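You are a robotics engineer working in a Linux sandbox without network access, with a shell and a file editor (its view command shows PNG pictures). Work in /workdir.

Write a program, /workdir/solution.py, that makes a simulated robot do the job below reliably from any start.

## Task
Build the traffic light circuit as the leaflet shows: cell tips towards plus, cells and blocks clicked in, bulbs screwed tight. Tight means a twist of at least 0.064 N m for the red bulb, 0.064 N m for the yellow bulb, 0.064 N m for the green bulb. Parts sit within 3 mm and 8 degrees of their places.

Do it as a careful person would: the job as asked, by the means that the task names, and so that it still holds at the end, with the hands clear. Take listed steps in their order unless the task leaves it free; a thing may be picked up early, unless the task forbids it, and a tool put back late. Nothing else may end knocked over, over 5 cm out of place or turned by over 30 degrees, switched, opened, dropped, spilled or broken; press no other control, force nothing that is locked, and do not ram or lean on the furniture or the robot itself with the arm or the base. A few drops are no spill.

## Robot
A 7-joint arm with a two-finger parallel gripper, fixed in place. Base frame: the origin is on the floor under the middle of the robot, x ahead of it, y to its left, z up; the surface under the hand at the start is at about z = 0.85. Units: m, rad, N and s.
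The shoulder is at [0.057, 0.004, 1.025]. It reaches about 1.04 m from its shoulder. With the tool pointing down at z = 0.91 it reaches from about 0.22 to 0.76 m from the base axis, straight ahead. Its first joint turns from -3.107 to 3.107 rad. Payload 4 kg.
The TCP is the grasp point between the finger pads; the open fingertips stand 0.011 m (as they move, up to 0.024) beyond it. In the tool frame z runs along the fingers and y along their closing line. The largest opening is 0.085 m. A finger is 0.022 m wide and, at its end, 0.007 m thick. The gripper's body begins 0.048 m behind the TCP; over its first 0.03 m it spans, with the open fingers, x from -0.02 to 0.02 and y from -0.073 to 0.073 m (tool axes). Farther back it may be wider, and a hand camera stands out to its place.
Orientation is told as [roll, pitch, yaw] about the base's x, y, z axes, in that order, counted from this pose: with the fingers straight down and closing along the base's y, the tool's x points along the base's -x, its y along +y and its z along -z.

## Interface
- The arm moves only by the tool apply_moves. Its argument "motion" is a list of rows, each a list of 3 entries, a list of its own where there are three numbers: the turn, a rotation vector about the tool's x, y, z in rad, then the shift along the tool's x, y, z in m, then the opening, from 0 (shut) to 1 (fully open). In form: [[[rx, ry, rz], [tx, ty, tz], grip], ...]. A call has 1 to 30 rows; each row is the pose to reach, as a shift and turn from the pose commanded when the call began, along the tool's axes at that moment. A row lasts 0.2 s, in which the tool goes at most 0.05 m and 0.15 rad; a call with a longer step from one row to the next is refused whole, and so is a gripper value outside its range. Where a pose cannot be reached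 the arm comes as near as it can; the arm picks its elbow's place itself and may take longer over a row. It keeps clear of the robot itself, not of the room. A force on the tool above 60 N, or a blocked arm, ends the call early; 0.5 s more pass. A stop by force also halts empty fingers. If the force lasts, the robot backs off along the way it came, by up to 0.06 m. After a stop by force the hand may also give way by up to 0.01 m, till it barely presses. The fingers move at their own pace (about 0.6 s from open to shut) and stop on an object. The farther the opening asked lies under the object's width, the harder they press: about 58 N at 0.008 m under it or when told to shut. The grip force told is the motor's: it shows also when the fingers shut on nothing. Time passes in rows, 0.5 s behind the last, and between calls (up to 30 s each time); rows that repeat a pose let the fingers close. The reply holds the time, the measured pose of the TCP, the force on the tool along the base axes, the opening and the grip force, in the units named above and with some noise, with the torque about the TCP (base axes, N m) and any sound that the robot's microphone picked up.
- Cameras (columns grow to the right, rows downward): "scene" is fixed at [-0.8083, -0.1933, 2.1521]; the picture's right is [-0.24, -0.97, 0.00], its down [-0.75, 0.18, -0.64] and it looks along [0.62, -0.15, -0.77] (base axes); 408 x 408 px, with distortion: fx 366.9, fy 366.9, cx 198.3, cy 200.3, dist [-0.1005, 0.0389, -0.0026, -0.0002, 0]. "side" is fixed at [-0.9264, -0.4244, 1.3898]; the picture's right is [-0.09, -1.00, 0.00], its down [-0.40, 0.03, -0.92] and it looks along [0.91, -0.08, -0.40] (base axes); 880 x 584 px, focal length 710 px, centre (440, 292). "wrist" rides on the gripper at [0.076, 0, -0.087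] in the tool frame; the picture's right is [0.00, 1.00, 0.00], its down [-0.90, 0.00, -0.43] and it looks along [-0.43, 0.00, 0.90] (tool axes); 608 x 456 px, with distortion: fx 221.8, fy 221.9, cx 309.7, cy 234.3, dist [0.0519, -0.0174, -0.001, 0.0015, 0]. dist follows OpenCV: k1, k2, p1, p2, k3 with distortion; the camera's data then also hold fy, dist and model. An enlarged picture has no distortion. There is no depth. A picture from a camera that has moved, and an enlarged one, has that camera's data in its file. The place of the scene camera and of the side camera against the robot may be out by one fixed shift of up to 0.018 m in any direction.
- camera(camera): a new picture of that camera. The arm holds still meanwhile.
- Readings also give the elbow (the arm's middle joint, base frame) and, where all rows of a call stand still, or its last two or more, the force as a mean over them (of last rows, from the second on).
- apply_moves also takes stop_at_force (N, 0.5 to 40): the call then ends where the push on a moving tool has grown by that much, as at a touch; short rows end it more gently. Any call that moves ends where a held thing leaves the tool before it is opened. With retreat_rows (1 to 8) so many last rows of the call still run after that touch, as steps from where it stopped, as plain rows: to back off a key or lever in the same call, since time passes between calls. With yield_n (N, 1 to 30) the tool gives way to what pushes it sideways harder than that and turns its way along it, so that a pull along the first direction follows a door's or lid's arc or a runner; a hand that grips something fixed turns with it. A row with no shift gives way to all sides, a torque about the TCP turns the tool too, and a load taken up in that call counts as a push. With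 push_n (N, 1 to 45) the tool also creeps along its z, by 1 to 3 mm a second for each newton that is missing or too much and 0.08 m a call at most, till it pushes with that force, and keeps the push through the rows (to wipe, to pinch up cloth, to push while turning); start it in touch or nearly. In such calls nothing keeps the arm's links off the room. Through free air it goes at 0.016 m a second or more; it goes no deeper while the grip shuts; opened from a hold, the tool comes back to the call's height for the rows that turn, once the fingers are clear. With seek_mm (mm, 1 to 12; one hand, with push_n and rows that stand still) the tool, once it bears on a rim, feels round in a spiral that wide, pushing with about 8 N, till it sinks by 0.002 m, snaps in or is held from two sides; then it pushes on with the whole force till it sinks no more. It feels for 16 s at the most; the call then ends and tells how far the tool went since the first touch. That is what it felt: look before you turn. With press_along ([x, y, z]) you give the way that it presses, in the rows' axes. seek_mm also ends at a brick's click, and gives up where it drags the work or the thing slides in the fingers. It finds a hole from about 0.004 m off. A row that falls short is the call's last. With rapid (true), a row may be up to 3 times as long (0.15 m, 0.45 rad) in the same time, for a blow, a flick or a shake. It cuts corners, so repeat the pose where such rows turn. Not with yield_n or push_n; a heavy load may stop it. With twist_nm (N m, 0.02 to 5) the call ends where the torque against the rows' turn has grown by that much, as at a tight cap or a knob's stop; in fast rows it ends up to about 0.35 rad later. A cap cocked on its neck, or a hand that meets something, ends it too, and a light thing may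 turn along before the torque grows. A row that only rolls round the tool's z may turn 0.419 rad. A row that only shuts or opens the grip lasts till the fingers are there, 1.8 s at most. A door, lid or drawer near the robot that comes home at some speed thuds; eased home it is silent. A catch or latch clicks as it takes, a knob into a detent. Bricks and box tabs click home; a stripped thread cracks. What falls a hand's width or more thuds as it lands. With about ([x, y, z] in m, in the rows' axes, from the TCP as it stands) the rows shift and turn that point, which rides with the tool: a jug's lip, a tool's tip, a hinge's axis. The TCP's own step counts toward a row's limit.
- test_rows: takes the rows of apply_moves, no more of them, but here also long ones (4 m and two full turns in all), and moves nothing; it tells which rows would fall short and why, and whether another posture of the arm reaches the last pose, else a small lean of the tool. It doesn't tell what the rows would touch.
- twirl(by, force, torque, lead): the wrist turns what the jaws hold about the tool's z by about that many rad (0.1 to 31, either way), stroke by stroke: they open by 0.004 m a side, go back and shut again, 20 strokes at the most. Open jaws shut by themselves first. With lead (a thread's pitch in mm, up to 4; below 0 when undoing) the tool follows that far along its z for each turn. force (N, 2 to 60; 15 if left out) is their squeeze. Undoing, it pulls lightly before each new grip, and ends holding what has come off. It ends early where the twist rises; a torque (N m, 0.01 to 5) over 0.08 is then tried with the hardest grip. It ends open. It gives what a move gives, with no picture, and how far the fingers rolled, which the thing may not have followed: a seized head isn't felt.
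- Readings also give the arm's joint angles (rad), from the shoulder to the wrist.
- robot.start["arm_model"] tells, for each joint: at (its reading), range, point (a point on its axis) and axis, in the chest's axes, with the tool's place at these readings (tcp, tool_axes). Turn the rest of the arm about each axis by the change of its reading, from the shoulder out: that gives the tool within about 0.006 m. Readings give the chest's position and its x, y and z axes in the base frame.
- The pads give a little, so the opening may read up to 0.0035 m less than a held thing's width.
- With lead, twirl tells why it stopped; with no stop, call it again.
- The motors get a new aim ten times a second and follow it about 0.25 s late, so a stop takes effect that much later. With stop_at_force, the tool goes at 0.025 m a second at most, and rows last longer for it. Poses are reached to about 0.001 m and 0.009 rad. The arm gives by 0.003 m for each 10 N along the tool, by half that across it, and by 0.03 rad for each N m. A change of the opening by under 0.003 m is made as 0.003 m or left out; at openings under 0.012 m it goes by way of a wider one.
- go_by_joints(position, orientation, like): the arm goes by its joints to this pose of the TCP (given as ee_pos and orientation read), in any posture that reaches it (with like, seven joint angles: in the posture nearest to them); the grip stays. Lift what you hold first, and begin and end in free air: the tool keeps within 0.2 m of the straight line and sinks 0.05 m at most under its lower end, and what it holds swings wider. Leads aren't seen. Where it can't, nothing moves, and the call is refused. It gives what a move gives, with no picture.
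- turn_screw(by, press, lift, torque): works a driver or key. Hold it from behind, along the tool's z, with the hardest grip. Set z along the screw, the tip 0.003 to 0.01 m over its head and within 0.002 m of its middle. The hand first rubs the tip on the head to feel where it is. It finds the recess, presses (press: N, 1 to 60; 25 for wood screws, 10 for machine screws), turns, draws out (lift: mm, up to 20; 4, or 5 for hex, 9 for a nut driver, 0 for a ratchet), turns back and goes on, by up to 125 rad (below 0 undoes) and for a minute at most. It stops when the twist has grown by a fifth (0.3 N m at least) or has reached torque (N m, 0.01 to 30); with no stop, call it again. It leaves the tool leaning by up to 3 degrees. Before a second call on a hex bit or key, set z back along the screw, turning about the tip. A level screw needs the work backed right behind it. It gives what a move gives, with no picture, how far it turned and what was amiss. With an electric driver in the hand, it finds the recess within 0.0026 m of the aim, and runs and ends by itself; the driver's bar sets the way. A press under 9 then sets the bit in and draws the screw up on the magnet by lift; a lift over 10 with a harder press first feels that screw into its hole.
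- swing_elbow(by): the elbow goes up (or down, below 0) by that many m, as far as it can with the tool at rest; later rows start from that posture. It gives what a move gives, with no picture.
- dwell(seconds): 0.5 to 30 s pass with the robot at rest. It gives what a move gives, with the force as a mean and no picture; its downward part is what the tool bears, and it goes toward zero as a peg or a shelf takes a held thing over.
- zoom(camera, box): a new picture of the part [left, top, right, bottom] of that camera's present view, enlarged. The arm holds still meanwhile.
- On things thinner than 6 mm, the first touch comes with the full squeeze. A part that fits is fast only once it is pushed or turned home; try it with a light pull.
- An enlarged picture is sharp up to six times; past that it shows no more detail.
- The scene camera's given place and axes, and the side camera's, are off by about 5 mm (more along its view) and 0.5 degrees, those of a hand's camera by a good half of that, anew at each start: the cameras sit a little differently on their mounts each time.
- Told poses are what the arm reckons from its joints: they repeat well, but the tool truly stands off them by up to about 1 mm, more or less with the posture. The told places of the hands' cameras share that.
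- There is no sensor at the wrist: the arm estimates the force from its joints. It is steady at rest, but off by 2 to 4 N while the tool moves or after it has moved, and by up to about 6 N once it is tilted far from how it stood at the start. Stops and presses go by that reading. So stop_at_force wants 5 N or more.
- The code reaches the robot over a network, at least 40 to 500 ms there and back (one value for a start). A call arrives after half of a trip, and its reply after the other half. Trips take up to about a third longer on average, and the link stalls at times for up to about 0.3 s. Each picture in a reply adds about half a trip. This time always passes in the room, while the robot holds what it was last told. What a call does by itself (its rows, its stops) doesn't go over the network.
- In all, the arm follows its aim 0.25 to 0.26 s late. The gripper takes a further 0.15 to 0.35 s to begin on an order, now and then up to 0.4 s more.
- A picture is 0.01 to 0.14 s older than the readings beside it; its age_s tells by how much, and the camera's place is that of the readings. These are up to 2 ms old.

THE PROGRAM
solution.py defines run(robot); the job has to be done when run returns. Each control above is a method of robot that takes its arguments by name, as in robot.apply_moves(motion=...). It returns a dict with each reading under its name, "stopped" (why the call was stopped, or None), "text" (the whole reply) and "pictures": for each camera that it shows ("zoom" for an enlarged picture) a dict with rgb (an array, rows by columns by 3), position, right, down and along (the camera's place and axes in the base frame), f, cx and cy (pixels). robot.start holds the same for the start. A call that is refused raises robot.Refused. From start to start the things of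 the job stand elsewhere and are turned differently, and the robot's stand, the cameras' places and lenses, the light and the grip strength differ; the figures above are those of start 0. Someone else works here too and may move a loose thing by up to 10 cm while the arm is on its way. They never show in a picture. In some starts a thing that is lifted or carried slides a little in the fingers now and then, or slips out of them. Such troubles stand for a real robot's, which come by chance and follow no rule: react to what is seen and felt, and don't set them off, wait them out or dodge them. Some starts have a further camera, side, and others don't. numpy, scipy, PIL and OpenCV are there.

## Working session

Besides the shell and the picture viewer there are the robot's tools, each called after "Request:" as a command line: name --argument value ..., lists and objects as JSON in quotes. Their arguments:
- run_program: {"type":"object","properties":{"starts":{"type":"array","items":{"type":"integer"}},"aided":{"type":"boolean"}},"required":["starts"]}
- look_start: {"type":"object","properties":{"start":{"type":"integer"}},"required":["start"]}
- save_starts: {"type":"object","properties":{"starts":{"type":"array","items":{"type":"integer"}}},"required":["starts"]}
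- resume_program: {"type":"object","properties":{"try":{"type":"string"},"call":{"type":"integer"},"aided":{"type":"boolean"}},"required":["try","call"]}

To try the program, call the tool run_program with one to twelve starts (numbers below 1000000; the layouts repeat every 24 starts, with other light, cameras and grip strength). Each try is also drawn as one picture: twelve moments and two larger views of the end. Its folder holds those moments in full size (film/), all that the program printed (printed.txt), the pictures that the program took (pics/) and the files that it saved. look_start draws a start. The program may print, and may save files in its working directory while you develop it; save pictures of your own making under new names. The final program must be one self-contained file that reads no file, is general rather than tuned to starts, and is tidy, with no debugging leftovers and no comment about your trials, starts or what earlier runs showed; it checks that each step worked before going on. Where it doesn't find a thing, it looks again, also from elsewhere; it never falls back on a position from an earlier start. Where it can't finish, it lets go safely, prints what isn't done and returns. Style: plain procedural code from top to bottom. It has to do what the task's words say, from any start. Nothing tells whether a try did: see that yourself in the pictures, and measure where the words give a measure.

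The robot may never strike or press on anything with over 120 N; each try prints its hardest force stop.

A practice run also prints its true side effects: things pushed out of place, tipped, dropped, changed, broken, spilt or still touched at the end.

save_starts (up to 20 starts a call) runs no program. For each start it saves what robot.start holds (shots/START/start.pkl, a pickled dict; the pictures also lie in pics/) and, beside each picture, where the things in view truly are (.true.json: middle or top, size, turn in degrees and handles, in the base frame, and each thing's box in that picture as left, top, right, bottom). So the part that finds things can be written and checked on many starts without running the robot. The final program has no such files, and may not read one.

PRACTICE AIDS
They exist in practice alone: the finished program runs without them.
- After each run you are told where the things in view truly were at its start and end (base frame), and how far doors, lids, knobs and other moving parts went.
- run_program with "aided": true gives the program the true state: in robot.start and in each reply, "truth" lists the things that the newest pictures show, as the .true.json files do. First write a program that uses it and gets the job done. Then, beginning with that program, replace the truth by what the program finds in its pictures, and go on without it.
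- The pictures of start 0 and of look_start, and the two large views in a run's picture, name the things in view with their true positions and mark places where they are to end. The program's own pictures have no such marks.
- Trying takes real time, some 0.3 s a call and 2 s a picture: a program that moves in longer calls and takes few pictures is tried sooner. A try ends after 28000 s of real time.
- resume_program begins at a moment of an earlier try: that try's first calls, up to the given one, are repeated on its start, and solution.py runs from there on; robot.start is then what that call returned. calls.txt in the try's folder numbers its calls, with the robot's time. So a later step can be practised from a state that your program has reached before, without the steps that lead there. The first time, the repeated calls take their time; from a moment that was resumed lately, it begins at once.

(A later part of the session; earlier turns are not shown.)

```bash
cd /workdir && cat src/10_base.py src/20_arm.py
```

```text
"""Builds the traffic light circuit: cells, fuse, bulb holders, bulbs, button blocks.

Every part is found by fitting its shape to wrist camera pictures. Parts that lie on their
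side are first stood up in the holes of a tray; all are then taken from above and put in.
Lengths are in metres. A pose is a pair (position, rotation matrix) in the base frame.
"""
from itertools import product
from types import SimpleNamespace as Record

import cv2
import numpy as np
from scipy import ndimage
from scipy.spatial.transform import Rotation

MM = 0.001
DEG = np.pi / 180
X, Y, Z = np.eye(3)
ORIGIN = np.zeros(3), np.eye(3)


class Trouble(Exception):
    """A step did not work; the text says what was seen or felt."""


class Moved(Trouble):
    """The room may no longer be as it was surveyed."""


# ---------------------------------------------------------------- geometry

def turn(vector):
    return Rotation.from_rotvec(vector).as_matrix()


def turn_of(matrix):
    return Rotation.from_matrix(matrix).as_rotvec()


def length(vector):
    return np.linalg.norm(vector, axis=-1)


def unit(vector):
    return vector / np.maximum(length(vector), 1e-12)[..., None]


def wrap(angle):
    return (angle + np.pi) % (2 * np.pi) - np.pi


def place(pose, points):
    return np.asarray(points) @ pose[1].T + pose[0]


def chain(outer, inner):
    return outer[0] + (outer[1] @ inner[0][..., None])[..., 0], outer[1] @ inner[1]


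def invert(pose):
    return -pose[1].T @ pose[0], pose[1].T


def stack(poses):
    return tuple(map(np.array, zip(*poses)))


def select(poses, index):
    return poses[0][index], poses[1][index]


def shifted(pose, shift):
    return pose[0] + shift, pose[1]


def apart(a, b):
    """Distance and angle between two poses."""
    return length(a[0] - b[0]), length(turn_of(a[1].T @ b[1]))


def turn_onto(start, goal):
    """The least turn that takes one direction to another."""
    axis = np.cross(start, goal)
    return turn(unit(axis + 1e-9 * X) * np.arctan2(length(axis), start @ goal))


def level_pose(x, y, z, yaw):
    return np.array([x, y, z]), turn(Z * yaw)


def yaw_of(pose):
    return np.arctan2(pose[1][1, 0], pose[1][0, 0])


def grid(*axes):
    return np.stack(np.meshgrid(*axes, indexing="ij"), -1).reshape(-1, len(axes))


def box_corners(pose, low, high):
    return place(pose, grid(*zip(low, high)))


# ---------------------------------------------------------------- arm

DOWN = np.diag([-1.0, 1.0, -1.0])
FULL_GAP = 0.085


def read_arm(start):
    """Foot of the first axis, height of the shoulder, lengths of upper arm, forearm and hand, joint limits."""
    model = start["arm_model"]
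    points = place((np.array(start["chest position"]), np.array(start["chest axes"]).T), [*model["point"], model["tcp"]])
    return Record(foot=points[0] * [1, 1, 0], height=points[1][2], links=length(np.diff(points[1::2], axis=0)),
                  limits=np.array(model["range"]))


def polar(arm, point):
    """Angle and radius of a point round the arm's first axis."""
    offset = point - arm.foot
    return np.arctan2(offset[..., 1], offset[..., 0]), length(offset[..., :2])


def joint_axes(joints):
    """The tool's rotation at these joint angles."""
    rotation = np.eye(3)
    for axis, angle in zip((Z, Y, -Z, Y, -Z, Y, -Z), joints):
        rotation = rotation @ turn(axis * angle)
    return rotation @ turn(Z * np.pi)


def posture(arm, pose):
    """Joint angles with the elbow up for one pose or many, and by how much they keep off limits and dead points."""
    upper, fore, hand = arm.links
    wrist = pose[0] - hand * pose[1][..., 2]
    swing, radius = polar(arm, wrist)
    rise = wrist[..., 2] - arm.height
    elbow = np.arccos(np.clip((radius ** 2 + rise ** 2 - upper ** 2 - fore ** 2) / (2 * upper * fore), -1, 1))
    pitch = np.arctan2(radius, rise) - np.arctan2(fore * np.sin(elbow), upper + fore * np.cos(elbow))
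    rest = turn(Y * -(pitch + elbow)[..., None]) @ turn(Z * -swing[..., None]) @ pose[1]
    bend = np.arccos(np.clip(rest[..., 2, 2], -1, 1))
    joints = np.stack([swing, pitch, 0 * swing, elbow, -np.arctan2(rest[..., 1, 2], rest[..., 0, 2]), bend,
                       np.arctan2(rest[..., 2, 1], rest[..., 2, 0])], -1)
    spare = np.minimum(joints - arm.limits[:, 0], arm.limits[:, 1] - joints) - (0.1, 0.1, 0.1, 0.1, 0.1, 0.15, 0.3)
    return joints, np.min([spare.min(-1), elbow - 0.25, bend - 0.3, 3 * radius - 0.35], axis=0)


def within_reach(arm, pose):
    """The pose, drawn in level towards the arm as far as it takes to reach it."""
    wrist = pose[0] - arm.links[2] * pose[1][:, 2] - arm.foot
    most = np.sqrt(max((0.993 * arm.links[:2].sum()) ** 2 - (wrist[2] - arm.height) ** 2, 0.01))
    return shifted(pose, -unit(wrist * [1, 1, 0]) * max(length(wrist[:2]) - most, 0))


def tool_pose(reply):
    return np.array(reply["ee_pos"]), Rotation.from_euler("xyz", reply["orientation"]).as_matrix() @ DOWN


def keep(job, reply):
    """Takes over the readings of a reply."""
    job.reply = reply
    job.tool = tool_pose(reply)
    job.gap = reply["finger_gap"]
    job.sounds += str(reply.get("heard", ""))
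    return reply


def follow(job, poses, **options):
    """Runs through the poses, a row each; False if the move was stopped or fell short."""
    origin = job.tool
    for first in range(0, len(poses), 30):
        some = poses[first:first + 30]
        steps = [chain(invert(origin), pose) for pose in some]
        rows = [[turn_of(step[1]).tolist(), step[0].tolist(), job.opening / FULL_GAP] for step in steps]
        reply = keep(job, job.robot.apply_moves(motion=rows, **options))
        if reply["stopped"] or "out of reach" in reply["text"]:
            return False
        origin = some[-1]
    return True


def between(a, b, stride=0.04, swing=0.13):
    """Poses on the straight way from a (left out) to b."""
    distance, angle = apart(a, b)
    count = int(max(distance / stride, angle / swing)) + 1
    spin = turn_of(a[1].T @ b[1])
    return [(a[0] + (b[0] - a[0]) * k, a[1] @ turn(spin * k)) for k in np.arange(1, count + 1) / count]


def move(job, pose, stride=0.04, **options):
    return follow(job, between(job.tool, pose, stride), **options)


def set_opening(job, opening):
    job.opening = float(np.clip(opening, 0.0, FULL_GAP))
    follow(job, [job.tool])


def unwind(job):
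    """Rises well above the work and goes by the joints into the plain posture, with the elbow up."""
    move(job, within_reach(job.arm, shifted(job.tool, Z * (1.22 - job.tool[0][2]))))
    angle = polar(job.arm, job.tool[0])[0]
    for side, radius in product((0, 0.3, -0.3), (0.36, 0.5)):
        pose = lookout(job, angle + side, radius, 1.33)
        angles = Rotation.from_matrix(pose[1] @ DOWN).as_euler("xyz")
        try:
            keep(job, job.robot.go_by_joints(position=pose[0].tolist(), orientation=angles.tolist(),
                                             like=posture(job.arm, pose)[0].tolist()))
            return
        except job.robot.Refused:
            continue


def lift_elbow(job, slack):
    """Swings the elbow back up if it has strayed from its highest place by more than slack."""
    swing, pitch = posture(job.arm, job.tool)[0][:2]
    highest = job.arm.foot + Z * job.arm.height + turn(Z * swing) @ turn(Y * pitch) @ Z * job.arm.links[0]
    if length(job.reply["elbow"] - highest) > slack:
        keep(job, job.robot.swing_elbow(by=0.3))


def swing_path(job, start, goal):
    """Poses from start round the arm's first axis to goal, turned the way that the joints allow."""
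    ends = []
    for pose, joints in ((start, np.array(job.reply["joint angles"])), (goal, posture(job.arm, goal)[0])):
        ends.append([*polar(job.arm, pose[0]), pose[0][2], *turn_of(joint_axes(joints).T @ pose[1]), *joints])
    fine = []
    for angle, radius, height, *turns in np.linspace(*ends, 61):
        position = job.arm.foot + [radius * np.cos(angle), radius * np.sin(angle), height]
        fine.append(within_reach(job.arm, (position, joint_axes(turns[3:]) @ turn(turns[:3]))))
    path, last = [], start
    for pose, after in zip(fine[1:], fine[2:] + [None]):
        if after is None or max(np.array(apart(last, after)) / (0.04, 0.13)) > 1:
            path += between(last, pose)
            last = pose
    return path
```

```bash
cd /workdir && cat src/80_look.py
```

```text
# ---------------------------------------------------------------- looking round

FAR_BOX, HAND_BOX = (152, 40, 456, 268), (158, 100, 462, 328)
SWEEP = -150 * DEG, 150 * DEG
IN_LINE = 0.3 * MM, 0.3 * MM, 4 * MM, 0.01, 0.01, 0.01
UNMOVED = 0.3 * MM, 0.3 * MM, 0.3 * MM, 0.002, 0.005, 0.002
SLID = 0.2 * MM, 0.3 * MM, 3 * MM, 0.002, 0.005, 0.002
TWISTED = 0.2 * MM, 0.3 * MM, 3 * MM, 0.002, 0.1, 0.002


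def stations(job, point, count):
    """Tool poses from which the camera has a clear view of the point, from sides far apart."""
    angle, radius = polar(job.arm, point)
    options, chosen = [], []
    for way in (np.arange(0, 360, 45) + 17 * job.troubles) * DEG:
        out = np.clip(min(radius, 0.64) + 0.11 * np.cos(way), 0.2, 0.68)
        side = 0.11 * np.sin(way) / out
        for height in (1.15, 1.22, 1.33):
            pose = lookout(job, angle + side, out, height, np.arctan2(radius * np.cos(side) - out, height - point[2]) + 12 * DEG)
            if posture(job.arm, pose)[1] > 0.1 and margins_kept(job, stack([pose]), hand_points(job.gap), 0.025)[0] == len(MARGINS):
                eye = place(pose, job.mount[0])
                hidden = margins_kept(job, stack([ORIGIN]), np.linspace(point, eye, 60)[4:], 0)[0] < 3
                options.append((pose, eye, 0.15 * hidden + 0.4 * height + 0.1 * length(pose[0] - job.tool[0])))
                break
    while options and len(chosen) < count:
        worth = [min([0.18] + [length(eye - other[1]) for other in chosen]) - flaw for _, eye, flaw in options]
        chosen.append(options.pop(np.argmax(worth)))
    return [pose for pose, _, _ in chosen]


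def look_at(job, point, radius, count=3):
    views = []
    for pose in stations(job, point, count):
        go_to_look(job, pose)
        views.append(close_picture(job, point, radius))
    if not views:
        raise Trouble("the camera cannot get near")
    return views


def refit(job, base, views):
    """Updates the pose of the board or a tray, where the pictures show enough of it."""
    pose, matched, looked = fit_flat(base, views, (3 * MM, 2 * MM, 1.2 * MM))
    needed = max(0.4 * looked, 25) if base is job.board else 0.25 * looked * (looked > 40)
    if matched < needed * (1 - 0.2 * job.troubles):
        raise Moved(f"the {base.name} is not where it was")
    if matched > 25:
        base.pose = pose


def go_to_look(job, pose):
    """Goes to a pose for a picture, or as near to it as the arm gets."""
    try:
        travel(job, pose)
    except Trouble:
        if job.reply["stopped"]:
            raise


def find_board(job):
    """Looks round for the circuit board, then measures it and the wrist camera from near by."""
    ahead, views = polar(job.arm, job.tool[0])[0], []
    unwind(job)
    for turns in ((0, 45, -45), (-90, 90), (22, -22), (-67, 67)):
        for angle in turns:
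            go_to_look(job, lookout(job, np.clip(ahead + angle * DEG, *SWEEP), 0.36, 1.33))
            views.append(wide_picture(job))
        job.board = spot_board(job, views, np.arange(0, 360, 3) * DEG)
        (angle, radius), near = polar(job.arm, job.board.pose[0]), []
        for side, out, height, lean, twist in ((0, -0.06, 1.33, 20, 0), (0, -0.04, 1.14, 20, 0), (0.2, -0.04, 1.14, 0, 2.0),
                                               (0, 0.12, 1.14, -10, 0), (-0.2, -0.04, 1.14, 0, -2.0)):
            pose = lookout(job, angle + side, np.clip(radius + out, 0.28, 0.72), height, lean * DEG, twist)
            if near and posture(job.arm, pose)[1] < 0:
                continue
            go_to_look(job, pose)
            near.append(close_picture(job, job.board.pose[0], 0.11))
            if fit_flat(job.board, near[:1], np.array([10, 7, 5, 3, 2]) * MM)[1] < 100:
                break
        if len(near) > 1 and calibrate(job, near) > 0.4:
            job.balance = white_balance(near, job.board)
            return
        job.mount_error = ORIGIN
    raise Trouble("the circuit board was not found")


def survey(job):
    """Pictures the whole work place from high up, and finds the board, the trays, the loose parts and the clutter."""
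    job.surveys += 1
    middle, job.far_views, sharp = polar(job.arm, job.board.pose[0])[0] + (job.surveys % 3 - 1) * 9 * DEG, [], []
    for radius, lean, sweep, count in ((0.3, 12, 62, 5), (0.42, 15, -69, 7), (0.6, 15, 57, 7)):
        for angle in np.linspace(-sweep, sweep, count):
            go_to_look(job, lookout(job, np.clip(middle + angle * DEG, *SWEEP), radius, min(1 + radius, 1.33), lean * DEG))
            job.far_views.append(wide_picture(job))
            sharp.append(enlarged_picture(job, FAR_BOX))
    if job.surveys > 1:
        rough = spot_board(job, job.far_views, yaw_of(job.board.pose) + np.arange(-60, 61, 2) * DEG)
        fits = [fit_flat(board, sharp, (6 * MM, 4 * MM, 3 * MM, 2 * MM)) for board in (job.board, rough)]
        job.board.pose = max(fits, key=lambda fit: fit[1])[0]
    trays = spot_trays(job, sharp)
    for old, new in zip(job.trays, trays):
        old.pose = new.pose
    job.trays = job.trays or trays
    find_parts(job, sharp)
    job.surveyed, job.clutter, job.stale = known_shapes(job), None, not job.trays and job.surveys < 3
    chart_room(job)


def body_colour(kind):
    return kind.pieces[0].colour


def look_alikes(kind):
    return [other for other in KINDS if body_colour(other) == body_colour(kind)]


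def least_value(kind):
    """The likeness that a match must have; a bulb seen from its end is small."""
    return 150 if is_bulb(kind) else 200


def is_taken(job, point, kind):
    """Whether a part of this body colour is already fast at the point."""
    return any(part.fast and body_colour(part.kind) == body_colour(kind) and length((part.pose[0] - point)[:2]) < 0.03
               for part in job.parts)


def find_parts(job, views):
    """Gives each loose part the pose of its best match in the pictures, if any, and the patches that it may be."""
    for part in job.parts:
        part.pose = chain(job.board.pose, part.slot) if part.fast else None
    loose = [part for part in job.parts if not part.fast and part is not job.held]
    for colour in sorted({body_colour(part.kind) for part in loose}):
        mine = [part for part in loose if body_colour(part.kind) == colour]
        leads = [point for point in patches(job, views, colour) if not is_taken(job, point, mine[0].kind)][:8]
        matches = [identify(job, views, look_alikes(mine[0].kind), point) for point in leads]
        matches = [match for match in matches if match.value > least_value(mine[0].kind)
                   and match.share > (0.3 if ground(job, match.pose[0][None]) > TABLE else 0.46)]
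        for part in mine:
            part.leads = leads
            best = max((match for match in matches if match.kind is part.kind), key=lambda match: match.value, default=None)
            if best:
                part.pose = best.pose
                matches = [match for match in matches if length(match.pose[0] - best.pose[0]) > 0.018]


def settled(job, views, kind, pose):
    """The pose, set upright and at its known height if the part stands in a tray's hole."""
    for spot in holes_for(job, kind):
        if length(pose[0] - pose_of(spot)[0]) < 7 * MM and pose[1][2, 2] > np.cos(20 * DEG):
            upright = np.r_[pose[0][:2], pose_of(spot)[0][2]], turn_onto(pose[1][:, 2], Z) @ pose[1]
            return fit_edges(job, views, kind, upright, (0.01, 0.01, 0, 0, 0, 0.3))[0]
    return pose


def match_at(job, part, point):
    """The part, or one like it, as close pictures show it at a point, with these pictures; or None."""
    for _ in range(2):
        views = look_at(job, point, 0.045)
        matches = []
        for lift in (0, 25 * MM):
            matches.append(identify(job, views, look_alikes(part.kind), point, lift, [part.pose] * (part.pose is not None)))
            if matches[-1].share > max(0.5 - 0.02 * job.troubles, 0.42) and matches[-1].value > least_value(part.kind):
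                return matches[-1], views
        match = max(matches, key=lambda match: match.value)
        if match.value < least_value(part.kind) or match.share < 0.3:
            break
        point = match.pose[0] + MM
    return None, views


def look_for(job, part, point):
    """Looks closely at a point; True if the part is there. Another part found there is noted, too."""
    chart_room(job, part)
    match, views = match_at(job, part, point)
    if match is None:
        return False
    owner = part if match.kind is part.kind else next(other for other in job.parts if other.kind is match.kind)
    if owner.fast or is_taken(job, match.pose[0], part.kind):
        return False
    for other in job.parts:
        if not other.fast and other.pose is not None and length(other.pose[0] - match.pose[0]) < 0.015:
            other.pose = owner.pose
    owner.pose = settled(job, views, match.kind, match.pose)
    column, row = np.rint(map_cells(match.pose[0])).astype(int)
    if job.clutter[row - 4:row + 5, column - 4:column + 5].max() > TABLE + MM:
        job.surveyed, job.clutter = job.surveyed + shapes_of(match.kind, match.pose), None
    return owner is part


def locate(job, part):
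    """Measures a loose part where it was last seen, or else wherever the survey showed its colour."""
    if part.pose is not None and look_for(job, part, part.pose[0]):
        return
    if part.pose is None or part.searched:
        part.pose = None
        for point in part.leads[:5]:
            if not is_taken(job, point, part.kind) and look_for(job, part, point):
                return
    part.pose, part.searched = None, True
    raise Moved("it is not where it was looked for")


def over_seat(job, part):
    """How far the part stands above its seat in the board, or None if it is not in line with that."""
    if part.pose is None:
        return None
    seat = chain(job.board.pose, part.slot)
    offset, fits = part.pose[0] - seat[0], np.einsum("ij,ij->j", seat[1], part.pose[1])
    square = fits[2] > np.cos(20 * DEG) and (is_round(part.kind) or abs(fits[0]) > np.cos(10 * DEG))
    return offset[2] if square and length(offset[:2]) < 5 * MM and abs(offset[2]) < 14 * MM else None


def coloured_share(job, view, kind, pose):
    """How much of the body's colour the picture shows where the body would be at this pose."""
    body = drawn(job, view, kind, *stack([pose]), 1.0)[0] == 1
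    return colour_map(job, view, body_colour(kind))[body].sum() / (body.sum() + 1)


def looks_seated(job, part):
    """Whether one picture from where the hand is leaves no doubt that the part is in its seat."""
    view = close_picture(job, place(job.board.pose, part.slot[0]), 0.06)
    refit(job, job.board, [view])
    seat = chain(job.board.pose, part.slot)
    pose = fit_edges(job, [view], part.kind, seat, IN_LINE)[0]
    return coloured_share(job, view, part.kind, seat) > 0.65 and (is_bulb(part.kind) or pose[0][2] < seat[0][2] + 2.5 * MM)


def inspect(job, parts, point, radius):
    """Measures the board and parts that should be in it; one that is gone or stands proud no longer counts as fast."""
    chart_room(job)
    views = look_at(job, point, radius)
    refit(job, job.board, views)
    for part in parts:
        seat, bulb = chain(job.board.pose, part.slot), is_bulb(part.kind)
        fits = [fit_edges(job, views, part.kind, shifted(seat, Z * rise * MM), IN_LINE) for rise in (0, 4, 8)]
        pose, share = max(fits, key=lambda fit: fit[1])
        part.pose = pose if share > 0.45 and not bulb else seat
        there = np.median([coloured_share(job, view, part.kind, part.pose) for view in views]) > 0.55
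        part.seen_in = there and (part.fast or bulb or share > 0.45)
        part.fast = part.fast and there and (part.pose[0][2] < seat[0][2] + 2 * MM or part.presses > 1)


def outline_seen(job, view, kind, pose, reach):
    """Marks on a part's outline, and how much each tells of a slide in the fingers: sharp edges that run across do."""
    marks, _ = edge_marks(job, view, kind, pose, reach)
    if not marks:
        raise Trouble("the camera does not show it in the fingers")
    return marks, np.concatenate([ramp(mark.strengths, 0, 0.15) * mark.normals[:, 1] ** 2 for mark in marks])


def held_outline(job, view):
    marks, weights = outline_seen(job, view, job.held.kind, chain(view.tool, job.hold), 1.5 * MM)
    return Record(pixels=np.vstack([mark.pixels for mark in marks]), weights=weights, down=-Z @ view.tool[1])


def slid_pose(job, view):
    """The pose to which the part has slid in the fingers, and the share of its outline that then matches."""
    kind, guess, axes = job.held.kind, chain(view.tool, job.hold), view.tool[1]
    scores = likeness(job, [view], kind, guess[0])
    downs = np.array([-Z @ axes, job.outline.down, Z]) * [1, 0, 1]
    slides = (np.arange(-4, 17, 2)[:, None, None] * MM * downs).reshape(-1, 3)
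    fits = [fit_edges(job, [view], kind, guess, UNMOVED, axes)]
    for pitch in [0] if is_bulb(kind) else np.array([0, -7, 7, -16, 16, -27, 27]) * DEG:
        slid = stack([nudged(guess, np.r_[slide, 0, pitch, 0], axes) for slide in slides])
        fits.append(fit_edges(job, [view], kind, select(slid, scores(*slid).argmax()), TWISTED if pitch else SLID, axes))
    values = np.maximum(scores(*stack([pose for pose, _ in fits])), 0)
    for k, (pose, _) in enumerate(fits):
        marks, weights = outline_seen(job, view, kind, pose, 0.8 * MM)
        values[k] *= weights @ np.exp(-(misses(pose, marks) / (0.35 * MM)) ** 2) * (1.2, 1.0, 0.7)[min(k, 2)]
    return fits[values.argmax()]


def holds_nothing(job):
    return job.gap < 0.015 or job.reply["grip_force"] < 4


def look_at_hand(job):
    """Measures the part just taken, and later again if its outline has moved in the picture; returns the picture."""
    if holds_nothing(job):
        raise Trouble("it has slipped out of the fingers")
    view = enlarged_picture(job, HAND_BOX)
    if job.outline is None:
        pose, share = fit_edges(job, [view], job.held.kind, chain(view.tool, job.hold), UNMOVED, view.tool[1])
    else:
        gaps = length(job.outline.pixels[:, None] - held_outline(job, view).pixels).min(1, initial=np.inf)
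        if job.outline.weights @ (gaps < 1.4) > 0.42 * job.outline.weights.sum():
            return view
        pose, share = slid_pose(job, view)
    if share > 0.25:
        job.hold = chain(invert(view.tool), pose)
    job.outline = held_outline(job, view)
    return view
```

```bash
cd /workdir && cat src/90_work.py
```

```text
# ---------------------------------------------------------------- taking and putting

TOUCH = 8
MOST_SURVEYS = 12


def back_off(job):
    move(job, within_reach(job.arm, shifted(job.tool, way_out(job.tool) * HOVER)), 0.02)


def reach_for(job, part, tool, width):
    """Brings the open fingers down round the part, after a last look that it is still there."""
    set_opening(job, width + SPARE_GAP)
    chart_room(job)
    travel(job, shifted(tool, way_out(tool) * HOVER))
    view = close_picture(job, part.pose[0], 0.04)
    seen, share = fit_edges(job, [view], part.kind, part.pose, (MM, 3 * MM, MM, 0.02, 0.02, 0.02), tool[1])
    if share < max(0.6 - 0.07 * job.troubles, 0.3):
        raise Trouble("it no longer lies as it did")
    part.failed_grips.append(tool)
    shift = tool[1][:, 1] * ((seen[0] - part.pose[0]) @ tool[1][:, 1])
    part.pose, tool = shifted(part.pose, shift), shifted(tool, shift)
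    close = shifted(tool, way_out(tool) * 0.7 * HOVER)
    follow(job, between(job.tool, close, 5 * MM) + between(close, tool, 4 * MM), stop_at_force=TOUCH)
    if apart(job.tool, tool)[0] > 4 * MM:
        back_off(job)
        raise Trouble("the fingers met something on the way down")


def squared(kind, hold):
    """A part's pose in the tool frame, turned to lie flat against the pads."""
    closing = hold[1][1]
    across = is_round(kind) and abs(closing[2]) < 0.7
    flat = unit(closing * ((1, 1, 0) if across else np.abs(closing) == np.abs(closing).max()))
    hold = hold[0], turn_onto(hold[1] @ flat, Y) @ hold[1]
    return rolled_towards(hold, Y) if across else hold


def close_on(job, part, width):
    """Shuts the fingers: hard on a block or a cell, but on a bulb only till they hold."""
    set_opening(job, width - 3.5 * MM if is_bulb(part.kind) else 0)
    while job.reply["grip_force"] < 9 and job.opening > 24 * MM:
        set_opening(job, job.opening - 3 * MM)


def take(job, part):
    chart_room(job, part)
    plan = choose_grip(job, part)
    if plan.square and plan.spot.use == "stand":
        chart_room(job)
        refit(job, plan.spot.base, look_at(job, pose_of(plan.spot)[0], 0.1, 2))
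    reach_for(job, part, plan.tool, plan.width)
    job.taken_at = job.tool
    close_on(job, part, plan.width)
    if holds_nothing(job) or (plan.square and abs(job.gap - plan.width) > 4.5 * MM):
        set_opening(job, plan.width + SPARE_GAP)
        back_off(job)
        raise Trouble("the fingers did not close on it")
    job.held, job.plan, job.outline, part.failed_grips, part.presses = part, plan, None, [], 0
    job.hold = chain(invert(job.taken_at), part.pose)
    if plan.square:
        job.hold = squared(part.kind, job.hold)
    look_at_hand(job)
    if not move(job, within_reach(job.arm, shifted(job.tool, Z * HOVER)), 0.012) or holds_nothing(job):
        raise Trouble("it did not come up with the fingers")


def release(job):
    job.held.pose, job.held.seen_in, job.held = chain(job.tool, job.hold), False, None
    set_opening(job, job.gap + SPARE_GAP)
    back_off(job)


def touch_down(job, goal):
    """Gets plumb over the goal and sinks gently to it, and a little past it, till something is felt; False if nothing is."""
    above = shifted(goal, Z * min(job.tool[0][2] - goal[0][2], 25 * MM))
    way = between(job.tool, above, 5 * MM) + between(above, shifted(goal, -Z * 10 * MM), 3 * MM)
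    return not follow(job, way, stop_at_force=TOUCH)


def press(job, force):
    """Pushes down step by step till it clicks or the force is reached, then takes the load off; True at a click."""
    top, asked = job.tool[0][2], 0.0
    for _ in range(12):
        clicked = "snap" in job.sounds
        if job.reply["wrist_force"][2] > force or not move(job, shifted(job.tool, -Z * 3 * MM)):
            break
        asked += 3 * MM
        if clicked:
            break
    move(job, shifted(job.tool, Z * max(asked - (top - job.tool[0][2]), 0)), 5 * MM)
    return "snap" in job.sounds


def line_up(job, spot):
    """Brings the held part over a spot and measures both in one picture; gives the tool's pose for the spot."""
    before = job.hold
    travel(job, shifted(chain(pose_of(spot), invert(job.hold)), Z * HOVER))
    view = look_at_hand(job)
    if max(np.array(apart(before, job.hold)) / (8 * MM, 7 * DEG)) > 1:
        raise Trouble("it has slid far in the fingers")
    refit(job, spot.base, [view])
    return chain(pose_of(spot), invert(job.hold))


def sink_into(job, spot, goal, clicks):
    """Lowers the held part onto its spot, feeling for the holes if it stops short; False if it does not get there."""
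    job.sounds, deep_enough = "", goal[0][2] + (14 if clicks and job.held.kind is CELL else 7.5) * MM
    if not touch_down(job, goal):
        return False
    if spot.use == "lay" or (clicks and press(job, 22)):
        return True
    if job.tool[0][2] > deep_enough:
        follow(job, [job.tool] * 2, push_n=22 if clicks else 11, seek_mm=4, press_along=(-Z @ job.tool[1]).tolist())
    if clicks and job.tool[0][2] < deep_enough and press(job, 47):
        return True
    return goal[0][2] - 4.5 * MM < job.tool[0][2] < deep_enough


def put(job, part):
    """Puts the held part into the board or, if it is not held the right way for that, onto a tray."""
    chart_room(job, part)
    spot = choose_spot(job, part, job.plan)
    if spot is None:
        put_back(job)
        raise Trouble("there is no room to put it down as it sits in the hand")
    fitting, bulb = spot.use == "fit", is_bulb(part.kind)
    goal = shifted(line_up(job, spot), Z * 3 * MM * (fitting and bulb))
    if not sink_into(job, spot, goal, fitting and not bulb) or holds_nothing(job):
        back_off(job)
        spot.choice.value += 5 * (not fitting)
        raise Trouble(f"it does not go onto its place on the {spot.base.name}")
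    part.fast = fitting and not bulb and "snap" in job.sounds
    release(job)
    part.seen_in = fitting and looks_seated(job, part)


def upright_over(job, point, yaws):
    """The tool pointing straight down at a point, at the yaw of these that suits the wrist best."""
    return max(((point, turn(Z * yaw) @ DOWN) for yaw in yaws), key=lambda pose: -abs(posture(job.arm, pose)[0][6]))


def press_home(job, part):
    """Presses a part into its seat with the fingertips, set on its body either side of the middle."""
    gap = 22 * MM
    top = part.pose[0] + Z * ((13 if part.kind is CELL else 10) * MM + fingertip(gap))
    tool = upright_over(job, top, yaw_of(job.board.pose) + (part.kind is CELL) * np.pi / 2 + np.array([0, np.pi]))
    set_opening(job, gap)
    travel(job, shifted(tool, Z * HOVER))
    job.sounds = ""
    clicked = touch_down(job, tool) and press(job, 47)
    part.fast = clicked or over_seat(job, part) < 2 * MM
    back_off(job)


def twist_felt(job):
    """Gives the bulb between the fingers a small turn, and tells the twist with which it resists."""
    set_opening(job, 24 * MM)
    move(job, (job.tool[0], job.tool[1] @ turn(Z * 0.15)))
    loaded = keep(job, job.robot.dwell(seconds=0.6))["wrist_torque"][2]
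    set_opening(job, 36 * MM)
    return loaded - keep(job, job.robot.dwell(seconds=0.6))["wrist_torque"][2]


def screw_in(job, part):
    """Turns a bulb that stands in its holder till it is tight."""
    part.pose = shifted(chain(job.board.pose, part.slot), Z * 4 * MM)
    tool = upright_over(job, part.pose[0] + Z * (fingertip(27 * MM) - 8 * MM), [polar(job.arm, part.pose[0])[0] + np.pi])
    set_opening(job, 38 * MM)
    travel(job, shifted(tool, Z * HOVER))
    refit(job, job.board, [enlarged_picture(job, HAND_BOX)])
    tool = np.r_[place(job.board.pose, part.slot[0])[:2], tool[0][2]], tool[1]
    if move(job, tool, 4 * MM, stop_at_force=TOUCH):
        keep(job, job.robot.twirl(by=19, force=15, torque=0.08, lead=2))
        part.fast = any(twist_felt(job) > 0.12 for _ in range(3))
    back_off(job)


# ---------------------------------------------------------------- the job

def parts_in_order():
    """The parts in the leaflet's order, each with its seat in the board's frame."""
    seats = [(CELL, (x, CELL_ROW, 16)) for x in (-28, 28)] + [(FUSE, (COLUMNS["blue"], HOLDER_ROW, 10))]
    for kinds, row, height in ((HOLDERS, HOLDER_ROW, 10), (BULBS, HOLDER_ROW, 50.6), (BUTTONS, BUTTON_ROW, 10)):
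        seats += [(kind, (COLUMNS[kind.colour], row, height)) for kind in kinds]
    return [Record(kind=kind, slot=(np.array(seat) * MM, LYING if kind is CELL else np.eye(3)), pose=None, leads=[],
                   fast=False, seen_in=False, searched=False, presses=0, failed_grips=[]) for kind, seat in seats]


def open_job(robot):
    job = Record(robot=robot, arm=read_arm(robot.start), sounds="", opening=FULL_GAP, mounts=[], mount_error=ORIGIN,
                 parts=parts_in_order(), trays=[], far_views=[], surveyed=[], clutter=None, room=None,
                 held=None, surveys=0, stale=True, troubles=0)
    job.lens = make_view(job, keep(job, robot.start)["pictures"]["wrist"])
    return job


def next_step(job, part):
    """Does the next thing that brings the part nearer to being fast in its seat."""
    if job.stale:
        survey(job)
    if job.held:
        put(job, job.held)
        return
    if not part.seen_in and over_seat(job, part) is not None:
        inspect(job, [part], part.pose[0], 0.09)
    if part.seen_in and part.fast:
        return
    bulb = is_bulb(part.kind)
    if part.seen_in and (bulb or part.presses < 2):
        part.presses, part.seen_in = part.presses + 1, False
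        (screw_in if bulb else press_home)(job, part)
        if not part.fast:
            raise Trouble("it did not come tight" if bulb else "it did not click in")
        part.seen_in = looks_seated(job, part)
        return
    locate(job, part)
    rise = over_seat(job, part)
    if rise is not None and (bulb or rise < 2 * MM):
        part.seen_in, part.fast = True, not bulb
    else:
        take(job, part)


def note_loss(job):
    """If the fingers have lost their part, it is looked for under the hand next."""
    if job.held and keep(job, job.robot.dwell(seconds=0.5)) and holds_nothing(job):
        under = place(job.tool, job.hold[0])
        job.held.pose, job.held = (np.r_[under[:2], ground(job, under[None]) + 12 * MM], LYING), None


def put_back(job):
    """Sets a held part down where it was taken."""
    note_loss(job)
    if job.held:
        travel(job, within_reach(job.arm, shifted(job.taken_at, Z * HOVER)))
        touch_down(job, job.taken_at)
        release(job)


def fit_part(job, part):
    """Works on one part till it is fast in its seat and seen there, or has given too much trouble."""
    job.troubles = 0
    for _ in range(30):
        if (part.fast and part.seen_in) or job.troubles > 9:
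            break
        try:
            next_step(job, part)
        except (Trouble, job.robot.Refused) as trouble:
            print(f"{part.kind.name}: {trouble}")
            job.troubles += 1
            job.stale = job.stale or (isinstance(trouble, Moved) and job.surveys < MOST_SURVEYS)
            note_loss(job)
            if job.troubles % 4 == 0:
                put_back(job)
    put_back(job)


def bulb_and_holder(job):
    return list(zip(*([part for part in job.parts if part.kind in kinds] for kinds in (BULBS, HOLDERS))))


def build(job):
    """Fits the parts in their order, then looks the board over; a holder is proved by the tight bulb in it."""
    for part in job.parts:
        if not any(part is bulb and not holder.fast for bulb, holder in bulb_and_holder(job)):
            fit_part(job, part)
    proved = [holder for bulb, holder in bulb_and_holder(job) if bulb.fast]
    job.troubles = 2
    inspect(job, [part for part in job.parts if part.fast and not any(part is holder for holder in proved)], job.board.pose[0], 0.12)


def run(robot):
    job = open_job(robot)
    try:
        find_board(job)
        for _ in range(2):
            if not all(part.fast for part in job.parts):
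                build(job)
    except (Trouble, robot.Refused) as trouble:
        print(f"Stopped: {trouble}")
        put_back(job)
    move(job, within_reach(job.arm, shifted(job.tool, Z * max(1.2 - job.tool[0][2], 0))))
    missing = [part.kind.name for part in job.parts if not part.fast]
    print("Not done: " + ", ".join(missing) if missing else "The circuit is built.")
```

```bash
cd /workdir && cat src/30_pictures.py src/35_colours.py src/40_boards.py src/45_trays.py
```

```text
# ---------------------------------------------------------------- pictures

def camera_pose(picture):
    """The told pose of a picture's camera; the columns are right, down and along."""
    axes = Rotation.from_matrix(np.column_stack([picture[key] for key in ("right", "down", "along")]))
    return np.array(picture["position"], float), axes.as_matrix()


def make_view(job, picture):
    """A picture with its camera; the camera's told pose also gives the tool's pose more finely."""
    told = camera_pose(picture)
    job.mounts.append(chain(invert(tool_pose(job.reply)), told))
    positions, rotations = stack(job.mounts)
    job.mount = positions.mean(0), Rotation.from_matrix(rotations).mean().as_matrix()
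    job.tool = chain(told, invert(job.mount))
    return Record(rgb=np.asarray(picture["rgb"]), told=told, pose=chain(told, job.mount_error),
                  focal=np.array([picture["f"], picture.get("fy", picture["f"])]),
                  centre=np.array([picture["cx"], picture["cy"]]) - 0.5, dist=picture.get("dist"), tool=job.tool)


def project(view, points):
    """Pixels (column, row) and depths of points."""
    local = (np.asarray(points) - view.pose[0]) @ view.pose[1]
    flat = local[..., :2] / np.maximum(local[..., 2:], 1e-3)
    if view.dist is not None:
        k1, k2, p1, p2 = view.dist[:4]
        x, y = flat[..., 0], flat[..., 1]
        r2 = np.minimum(x * x + y * y, 3.5)
        skew = np.stack([2 * p1 * x * y + p2 * (r2 + 2 * x * x), p1 * (r2 + 2 * y * y) + 2 * p2 * x * y], -1)
        flat = flat * (1 + k1 * r2 + k2 * r2 * r2)[..., None] + skew
    return flat * view.focal + view.centre, local[..., 2]


def sample(image, pixels, outside=0):
    """The image's values at an array of pixels, shaped rows by columns by 2."""
    pixels = np.clip(pixels, -9, 9000).astype(np.float32)
    return cv2.remap(image, pixels, None, cv2.INTER_LINEAR, borderValue=(outside,) * 4)


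def in_sight(view, points):
    """Pixels of points, and whether each lies in the picture, above the fingers."""
    pixels, depths = project(view, points)
    inside = (pixels > 1).all(-1) & (pixels < np.array(view.rgb.shape[1::-1]) - 2).all(-1) & (depths > 0.02)
    rays = (np.asarray(points) - view.told[0]) @ view.tool[1]
    return pixels, inside & (rays[..., 0] > -0.52 * rays[..., 2])


def plane_points(pose, half, step):
    """A grid on the pose's x-y plane; columns run along its x and rows along its y."""
    x, y = np.meshgrid(*(np.arange(-round(h / step), round(h / step) + 1) * step for h in half))
    return place(pose, np.stack([x, y, 0 * x], -1))


def from_above(view, points, image=None):
    """The picture laid onto a grid of points, NaN where it does not show them."""
    pixels, seen = in_sight(view, points)
    values = sample(view.rgb if image is None else image, pixels).astype(np.float32)
    values[~seen] = np.nan
    return values


def wide_picture(job):
    return make_view(job, job.robot.camera(camera="wrist")["pictures"]["wrist"])


def enlarged_picture(job, box):
    return make_view(job, job.robot.zoom(camera="wrist", box=[float(side) for side in box])["pictures"]["zoom"])


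def close_picture(job, point, radius):
    """An enlarged picture that holds a ball of this radius round the point."""
    lens = job.lens
    lens.pose = chain(chain(job.tool, job.mount), job.mount_error)
    pixels, _ = project(lens, point + radius * unit(grid(*[[-1.0, 0.0, 1.0]] * 3)))
    size = np.array(lens.rgb.shape[1::-1], float)
    half = size * np.clip((np.ptp(pixels, axis=0) / size).max(), 1 / 6, 0.9) / 2
    middle = np.clip((pixels.min(0) + pixels.max(0)) / 2, half, size - half)
    return enlarged_picture(job, np.r_[middle - half, middle + half])


def lookout(job, angle, radius, height, lean=25 * DEG, twist=0.0):
    """The tool pose that has the camera at these polar coordinates round the shoulder."""
    axes = turn(Z * angle) @ turn(Y * -lean) @ turn(Z * (np.pi + twist)) @ DOWN
    eye = job.arm.foot + [radius * np.cos(angle), radius * np.sin(angle), height]
    return eye - axes @ job.mount[0], axes


# ---------------------------------------------------------------- colours

def ramp(values, zero, one):
    return np.clip((values - zero) / (one - zero), 0, 1)


def colours_of(rgb, balance, on_board):
    """For each colour's name, how much each pixel has it, from 0 to 1; glossy parts look paler on the white board."""
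    smooth = cv2.GaussianBlur(rgb.astype(np.float32), (0, 0), 0.8) * balance
    hue, strength, light = cv2.split(cv2.cvtColor(smooth, cv2.COLOR_RGB2HSV))
    strength = strength * light / (light + 4)

    def tint(low, high, soft):
        return ramp(np.abs((hue - (low + high) / 2 + 180) % 360 - 180), (high - low) / 2 + soft, (high - low) / 2)

    level = light / np.clip(np.percentile(light[::8, ::8], 75), 120, 190)
    grey = ramp(strength, 0.26, 0.16)
    vivid = strength * (1 + 0.55 * on_board)
    gold = tint(36, 54, 4) * ramp(vivid + (hue - 40) / 50, 0.56, 0.68)
    return {"red": tint(-12, 8, 8) * ramp(vivid, 0.4, 0.54) * ramp(light, 40, 65),
            "yellow": gold * ramp(light, 40, 70),
            "green": tint(100, 158, 15) * ramp(strength, 0.15, 0.3),
            "teal": tint(180, 206, 8) * ramp(strength, 0.15, 0.28),
            "blue": tint(215, 235, 8) * ramp(strength, 0.3, 0.45),
            "black": ramp(level, 0.64, 0.52) * ramp(strength + 0.5 * np.minimum(level, 0.42), 0.42, 0.33),
            "white": grey * ramp(level, 0.5, 0.7),
            "metal": grey,
            "bore": 1 - grey,
            "dim": ramp(level + 0.5 * strength, 0.72, 0.55),
            "table": tint(29.5, 41, 3) * ramp(strength - 0.1 * level, 0.1, 0.16) * ramp(strength, 0.54, 0.46),
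            "wood": tint(27, 39, 5) * ramp(strength, 0.14, 0.22) * ramp(light, 25, 45) * (1 - gold)}


def white_balance(views, board):
    points = plane_points(board.pose, (0.11, 0.09), 3 * MM)
    white = np.nanmedian([from_above(view, points) for view in views], axis=(0, 1, 2))
    return (white.mean() / white).astype(np.float32)


# ---------------------------------------------------------------- fitting

def nudged(pose, change, axes=ORIGIN[1]):
    """The pose shifted by change[:3] and turned about its own origin by change[3:], along these axes."""
    return pose[0] + axes @ change[:3], turn(axes @ change[3:]) @ pose[1]


def misses(pose, marks):
    """How far the model's points lie from where they were seen, across their edges."""
    found = []
    for mark in marks:
        pixels, depths = project(mark.view, place(pose, mark.points))
        found.append(((pixels - mark.pixels) * mark.normals).sum(-1) * depths / mark.view.focal[0])
    return np.concatenate(found)


def solve(residuals, spread, slack):
    """The change that makes the residuals small; spread tells how far each entry may be off."""
    spread, change = np.asarray(spread, float), np.zeros(len(spread))
    for _ in range(4):
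        now = residuals(change * spread)
        slopes = np.stack([residuals((change + 1e-3 * step) * spread) - now for step in np.eye(len(spread))], 1) * 1e3
        weighed = slopes.T / (slack ** 2 + now ** 2) / 4
        change -= np.linalg.solve(weighed @ slopes + np.eye(len(spread)), weighed @ now + change)
    return change * spread


def peaks(response):
    """Place (in samples from the middle) and height of the highest value in each row."""
    best = np.clip(response.argmax(1), 1, response.shape[1] - 2)
    left, top, right = (response[np.arange(len(best)), best + k] for k in (-1, 0, 1))
    fine = np.clip((right - left) / np.maximum(2 * (2 * top - left - right), 1e-9), -1, 1)
    return best + fine - (response.shape[1] - 1) / 2, top


def dots_along(segments, step=3 * MM):
    """Points on segments (x, y, x, y in mm), and the direction across each."""
    points, across = [], []
    for a, b in np.reshape(segments, (-1, 2, 2)) * MM:
        way = unit(b - a)
        for run in np.arange(step, length(b - a) - step + 1e-6, step):
            points.append([*(a + run * way), 0.0])
            across.append([way[1], -way[0], 0.0])
    return np.array(points), np.array(across)


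def outline(x, y, half_x, half_y):
    corners = [(x + a * half_x, y + b * half_y) for a, b in ((-1, -1), (1, -1), (1, 1), (-1, 1))]
    return [corners[k - 1] + corners[k] for k in range(4)]


def flat_marks(view, pose, points, across, found, looked):
    """Marks for points of a flat model that were seen shifted across by found, of so many looked for."""
    spots = place(pose, points + across * found[:, None])
    pixels, _ = project(view, spots)
    along = unit(project(view, spots + np.cross(Z, across) @ pose[1].T * MM)[0] - pixels)
    return Record(view=view, points=points, pixels=pixels, normals=along[:, ::-1] * [1, -1], looked=looked)


def fit_flat(base, views, reaches):
    """Slides and turns the board or a tray onto its marks; also tells how many match, and of how many."""
    pose = base.pose
    for reach in reaches:
        marks = [marker(view, base, pose, reach) for view in views for marker in base.markers]
        spread = reach, reach, 0, 0, 0, 10 * reach
        pose = nudged(pose, solve(lambda change: misses(nudged(pose, change), marks), spread, reach / 4))
    return pose, (np.abs(misses(pose, marks)) < 0.6 * MM).sum(), sum(mark.looked for mark in marks)


# ---------------------------------------------------------------- circuit board

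TABLE, TRAY_TOP, BOARD_TOP = 0.850, 0.868, 0.871
BOARD_HALF, TRAY_HALF = np.array([120, 100]) * MM, np.array([130, 115]) * MM
COLUMNS = {"red": -85, "yellow": -25, "green": 35, "blue": 95}
HOLDER_ROW, BUTTON_ROW, CELL_ROW = -2, -58, 68
BLOCK_PLACES = [(x, HOLDER_ROW) for x in COLUMNS.values()] + [(x, BUTTON_ROW) for x in (-85, -25, 35)]
WIRES = [(-108, 68, -66, 68), (66, 68, 95, 68), (-108, 34, -108, 68), (-108, 34, 35, 34), (-85, -88, 95, -88),
         (95, 20, 95, 68), (95, -88, 95, -24)]
WIRES += [(x, a, x, b) for x in (-85, -25, 35) for a, b in ((20, 34), (-36, -24), (-88, -80))]
PRINT = WIRES + [side for x, y in BLOCK_PLACES for side in outline(x, y - 0.1, 13.95, 21.8)]
CRADLE = [((-58, 51, 0), (58, 85, 3))] + [((x - 3, 57, 0), (x + 3, 79, 22)) for x in (-57.5, 0, 57.5)]
CRADLE += [((x - 3, y - 2, 0), (x + 3, y + 2, 20)) for x in (-47, -10, 10, 47) for y in (52.5, 83.5)]


def board_template(step):
    """The board's look from above, on a square grid, and the mask of the board in it."""
    fine = np.zeros((321, 321), np.float32)
    cv2.rectangle(fine, (160 - 116, 160 - 96), (160 + 116, 160 + 96), 1.0, -1)
    cv2.rectangle(fine, (160 - 60, 160 + 51), (160 + 60, 160 + 85), 0.0, -1)
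    for line in np.array(WIRES) + 160:
        cv2.line(fine, tuple(line[:2]), tuple(line[2:]), 0.0, 2)
    for (x, y), side in product(BLOCK_PLACES, (-9, 9)):
        cv2.circle(fine, (160 + x, 160 + y + side), 4, 0.3, -1)
    size = 2 * round(0.16 / step) + 1
    return cv2.resize(fine, (size, size), interpolation=cv2.INTER_AREA)


def best_match(pairs, yaws):
    """Score, offset in cells from the middle, and yaw at which the templates fit their pictures best."""
    best = -np.inf, None, None
    for yaw in yaws:
        scores = 0
        for picture, template in pairs:
            spin = cv2.getRotationMatrix2D(((len(template) - 1) / 2,) * 2, -yaw / DEG, 1)
            turned = cv2.warpAffine(template, spin, template.shape)
            scores = scores + cv2.filter2D(picture, -1, turned, borderType=cv2.BORDER_CONSTANT)
        _, score, _, cell = cv2.minMaxLoc(scores)
        if score > best[0]:
            best = score, np.array(cell) - (np.array(scores.shape[::-1]) - 1) / 2, yaw
    return best


def spot_board(job, views, yaws):
    """The circuit board at its rough pose in far pictures."""
    step, origin = 4 * MM, job.arm.foot + Z * BOARD_TOP
    points = plane_points((origin, np.eye(3)), (0.9, 0.9), step)
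    rgb = middle_of([from_above(view, points) for view in views])
    pale = np.clip(rgb[..., 2] / np.maximum(rgb[..., 0], 60), 0, 0.9) * np.clip(rgb[..., 2] / 120, 0, 1)
    template = board_template(step)
    template -= cv2.GaussianBlur(template, (0, 0), 3)
    template /= np.maximum(template, 0).sum()
    _, cell, yaw = best_match([(np.nan_to_num(pale, nan=0.3), template)], yaws)
    boxes = [((*-BOARD_HALF, -0.02), (*BOARD_HALF, 0)), *np.array(CRADLE) * MM]
    return Record(pose=level_pose(*(origin[:2] + cell * step), BOARD_TOP, yaw), half=BOARD_HALF, boxes=boxes,
                  markers=[print_marks], name="circuit board")


def middle_of(layers):
    """The median over layers that leaves NaN out."""
    ranked = np.sort(layers, axis=0)
    count = np.isfinite(ranked).sum(0, keepdims=True)
    return np.take_along_axis(ranked, np.maximum(count - 1, 0) // 2, 0)[0]


def print_marks(view, board, pose, reach):
    """Where the board's printed lines are seen, within reach of where the pose has them."""
    points, across = dots_along(PRINT)
    step, side = 0.25 * MM, 10
    offsets = np.arange(-round(reach / step) - side, round(reach / step) + side + 1) * step
    rgb = from_above(view, place(pose, points[:, None] + across[:, None] * offsets[:, None]))
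    light = ndimage.gaussian_filter1d(rgb[..., 2], 2, axis=1)
    left, middle, right = light[:, :-2 * side], light[:, side:-side], light[:, 2 * side:]
    even = np.abs(left - right) < 0.25 * np.maximum(left, right)
    found, depth = peaks(np.where(even, 1 - 2 * middle / (left + right + 20), 0))
    shown = np.isfinite(light).all(1)
    good = shown & (depth > 0.25)
    white = np.percentile(np.r_[light[shown].ravel(), 0], 85)
    shown &= good | (np.minimum(left, right)[:, len(offsets) // 2 - side] > 0.7 * white)
    return flat_marks(view, pose, points[good], across[good], found[good] * step, shown.sum())


def calibrate(job, views):
    """Finds the board's pose together with the error of the wrist camera's told place; tells the share matched."""
    board = job.board
    for reach in (8 * MM, 5 * MM, 3 * MM, 2 * MM):
        marks = [print_marks(view, board, board.pose, reach) for view in views]
        before = job.mount_error

        def residuals(change):
            job.mount_error = nudged(before, change[6:])
            for view in views:
                view.pose = chain(view.told, job.mount_error)
            return misses(nudged(board.pose, change[:6]), marks)

        change = solve(residuals, [0.01, 0.01, 0, 0, 0, 0.05] + [0.004] * 3 + [0.01] * 3, reach / 6)
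        left = residuals(change)
        board.pose = nudged(board.pose, change[:6])
    return (np.abs(left) < 0.6 * MM).sum() / max(sum(mark.looked for mark in marks), 200)


# ---------------------------------------------------------------- trays

TRAY_RIM = outline(0, 0, *TRAY_HALF / MM)
PLUG_TRAY = Record(blocks=grid([-80, 0, 80], [-55, 55], [0]) * MM, bulbs=[], nubs=[], turns=180)
BULB_TRAY = Record(blocks=grid([80], [-55], [0]) * MM, bulbs=grid([-80, 0, 80], [60], [0]) * MM,
                   nubs=grid([-105, -65, -25, 15], [-70, -40], [0]) * MM, turns=360)


def holes_of(plan):
    """Middles and radii of a tray's holes."""
    pins = [spot + Y * side * 9.5 * MM for spot in plan.blocks for side in (-1, 1)]
    return [*pins, *plan.bulbs], [3 * MM] * len(pins) + [7.5 * MM] * len(plan.bulbs)


def rim_marks(view, tray, pose, reach):
    """Where the tray's upper edges are seen."""
    points, across = dots_along(TRAY_RIM, 5 * MM)
    step = 0.4 * MM
    offsets = np.arange(-round(reach / step) - 1, round(reach / step) + 2) * step
    rgb = from_above(view, place(pose, points[:, None] + across[:, None] * offsets[:, None]))
    rgb = np.log(ndimage.gaussian_filter1d(rgb, 1.5, axis=1) + 25)
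    found, strength = peaks(np.nan_to_num(length(rgb[:, 2:] - rgb[:, :-2])))
    shown = np.isfinite(rgb).all((1, 2))
    good = shown & (strength > 0.025)
    return flat_marks(view, pose, points[good], across[good], found[good] * step, shown.sum())


def covers(pose, half, points):
    return (np.abs((points - pose[0]) @ pose[1][:, :2]) < half).all(-1)


def spot_trays(job, views):
    """The two trays, found by their rims, their wood and their holes; none if one is not found."""
    step, origin = 2.5 * MM, job.board.pose[0] * [1, 1, 0] + Z * TRAY_TOP
    points = plane_points((origin, np.eye(3)), (0.55, 0.55), step)
    tones = [np.log(from_above(view, points, cv2.GaussianBlur(view.rgb, (0, 0), 0.8)) + 25) for view in views]
    edges = middle_of([length(length(np.stack(np.gradient(tone, axis=(0, 1)), -1))) for tone in tones])
    edges = ramp(np.nan_to_num(edges), 0.03, 0.12)
    wood = np.nan_to_num(middle_of([from_above(view, points, colour_map(job, view, "wood")) for view in views]), nan=0.7)
    dips = np.nan_to_num(middle_of([cv2.GaussianBlur(tone[..., 0], (0, 0), 3) - tone[..., 0] for tone in tones]))
    spots = np.maximum(ramp(dips, 0.04, 0.16), 0.7 - 0.7 * wood)
    wood[covers(job.board.pose, BOARD_HALF, points)] = -5
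    cells = plane_points(ORIGIN, (0.18, 0.18), step)
    face = (np.abs(cells[..., :2]) < TRAY_HALF).all(-1).astype(np.float32)
    rim = length(np.stack(np.gradient(face), -1))
    trays = []
    for plan in (BULB_TRAY, PLUG_TRAY):
        holes = sum(length(cells - spot) < 2 * MM for spot in [*holes_of(plan)[0], *plan.nubs]).astype(np.float32)
        pairs = [(edges, rim / rim.sum()), (wood, 2 * face / face.sum()), (spots, holes / holes.sum())]
        score, cell, yaw = best_match(pairs, np.arange(0, plan.turns, 2) * DEG)
        if score < 2.3:
            return []
        boxes = [((*-TRAY_HALF, -0.018), (*TRAY_HALF, 0))] + [(nub - 3 * MM, nub + (3 * MM, 3 * MM, 6 * MM)) for nub in plan.nubs]
        tray = Record(pose=level_pose(*(origin[:2] + cell * step), TRAY_TOP, yaw), half=TRAY_HALF, boxes=boxes,
                      markers=[rim_marks, hole_marks], name="tray", plan=plan)
        tray.pose = fit_flat(tray, views, (4 * MM, 3 * MM, 2 * MM))[0]
        trays.append(tray)
        wood[covers(tray.pose, TRAY_HALF, points)] = -5
    return trays


def hole_marks(view, tray, pose, reach):
    """Where the tray's open holes are seen; each counts as many marks."""
    points, across, found, step = [], [], [], 0.25 * MM
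    for middle, radius in zip(*holes_of(tray.plan)):
        cells = plane_points(ORIGIN, (radius + 2.5 * MM,) * 2, step)
        disc = np.where(length(cells) < radius, 0, 1).astype(np.float32)
        patch = from_above(view, plane_points((place(pose, middle), pose[1]), (radius + 2.5 * MM + reach,) * 2, step))[..., 0]
        if np.isfinite(patch).all():
            _, score, _, cell = cv2.minMaxLoc(cv2.matchTemplate(np.minimum(patch, 0.8 * np.median(patch)), disc, cv2.TM_CCOEFF_NORMED))
            if score > 0.75:
                points += [middle, middle] * 10
                across += [X, Y] * 10
                found += list((np.array(cell) - (len(patch) - len(disc)) / 2) * step) * 10
    return flat_marks(view, pose, np.reshape(points, (-1, 3)), np.reshape(across, (-1, 3)), np.array(found), len(found))
```

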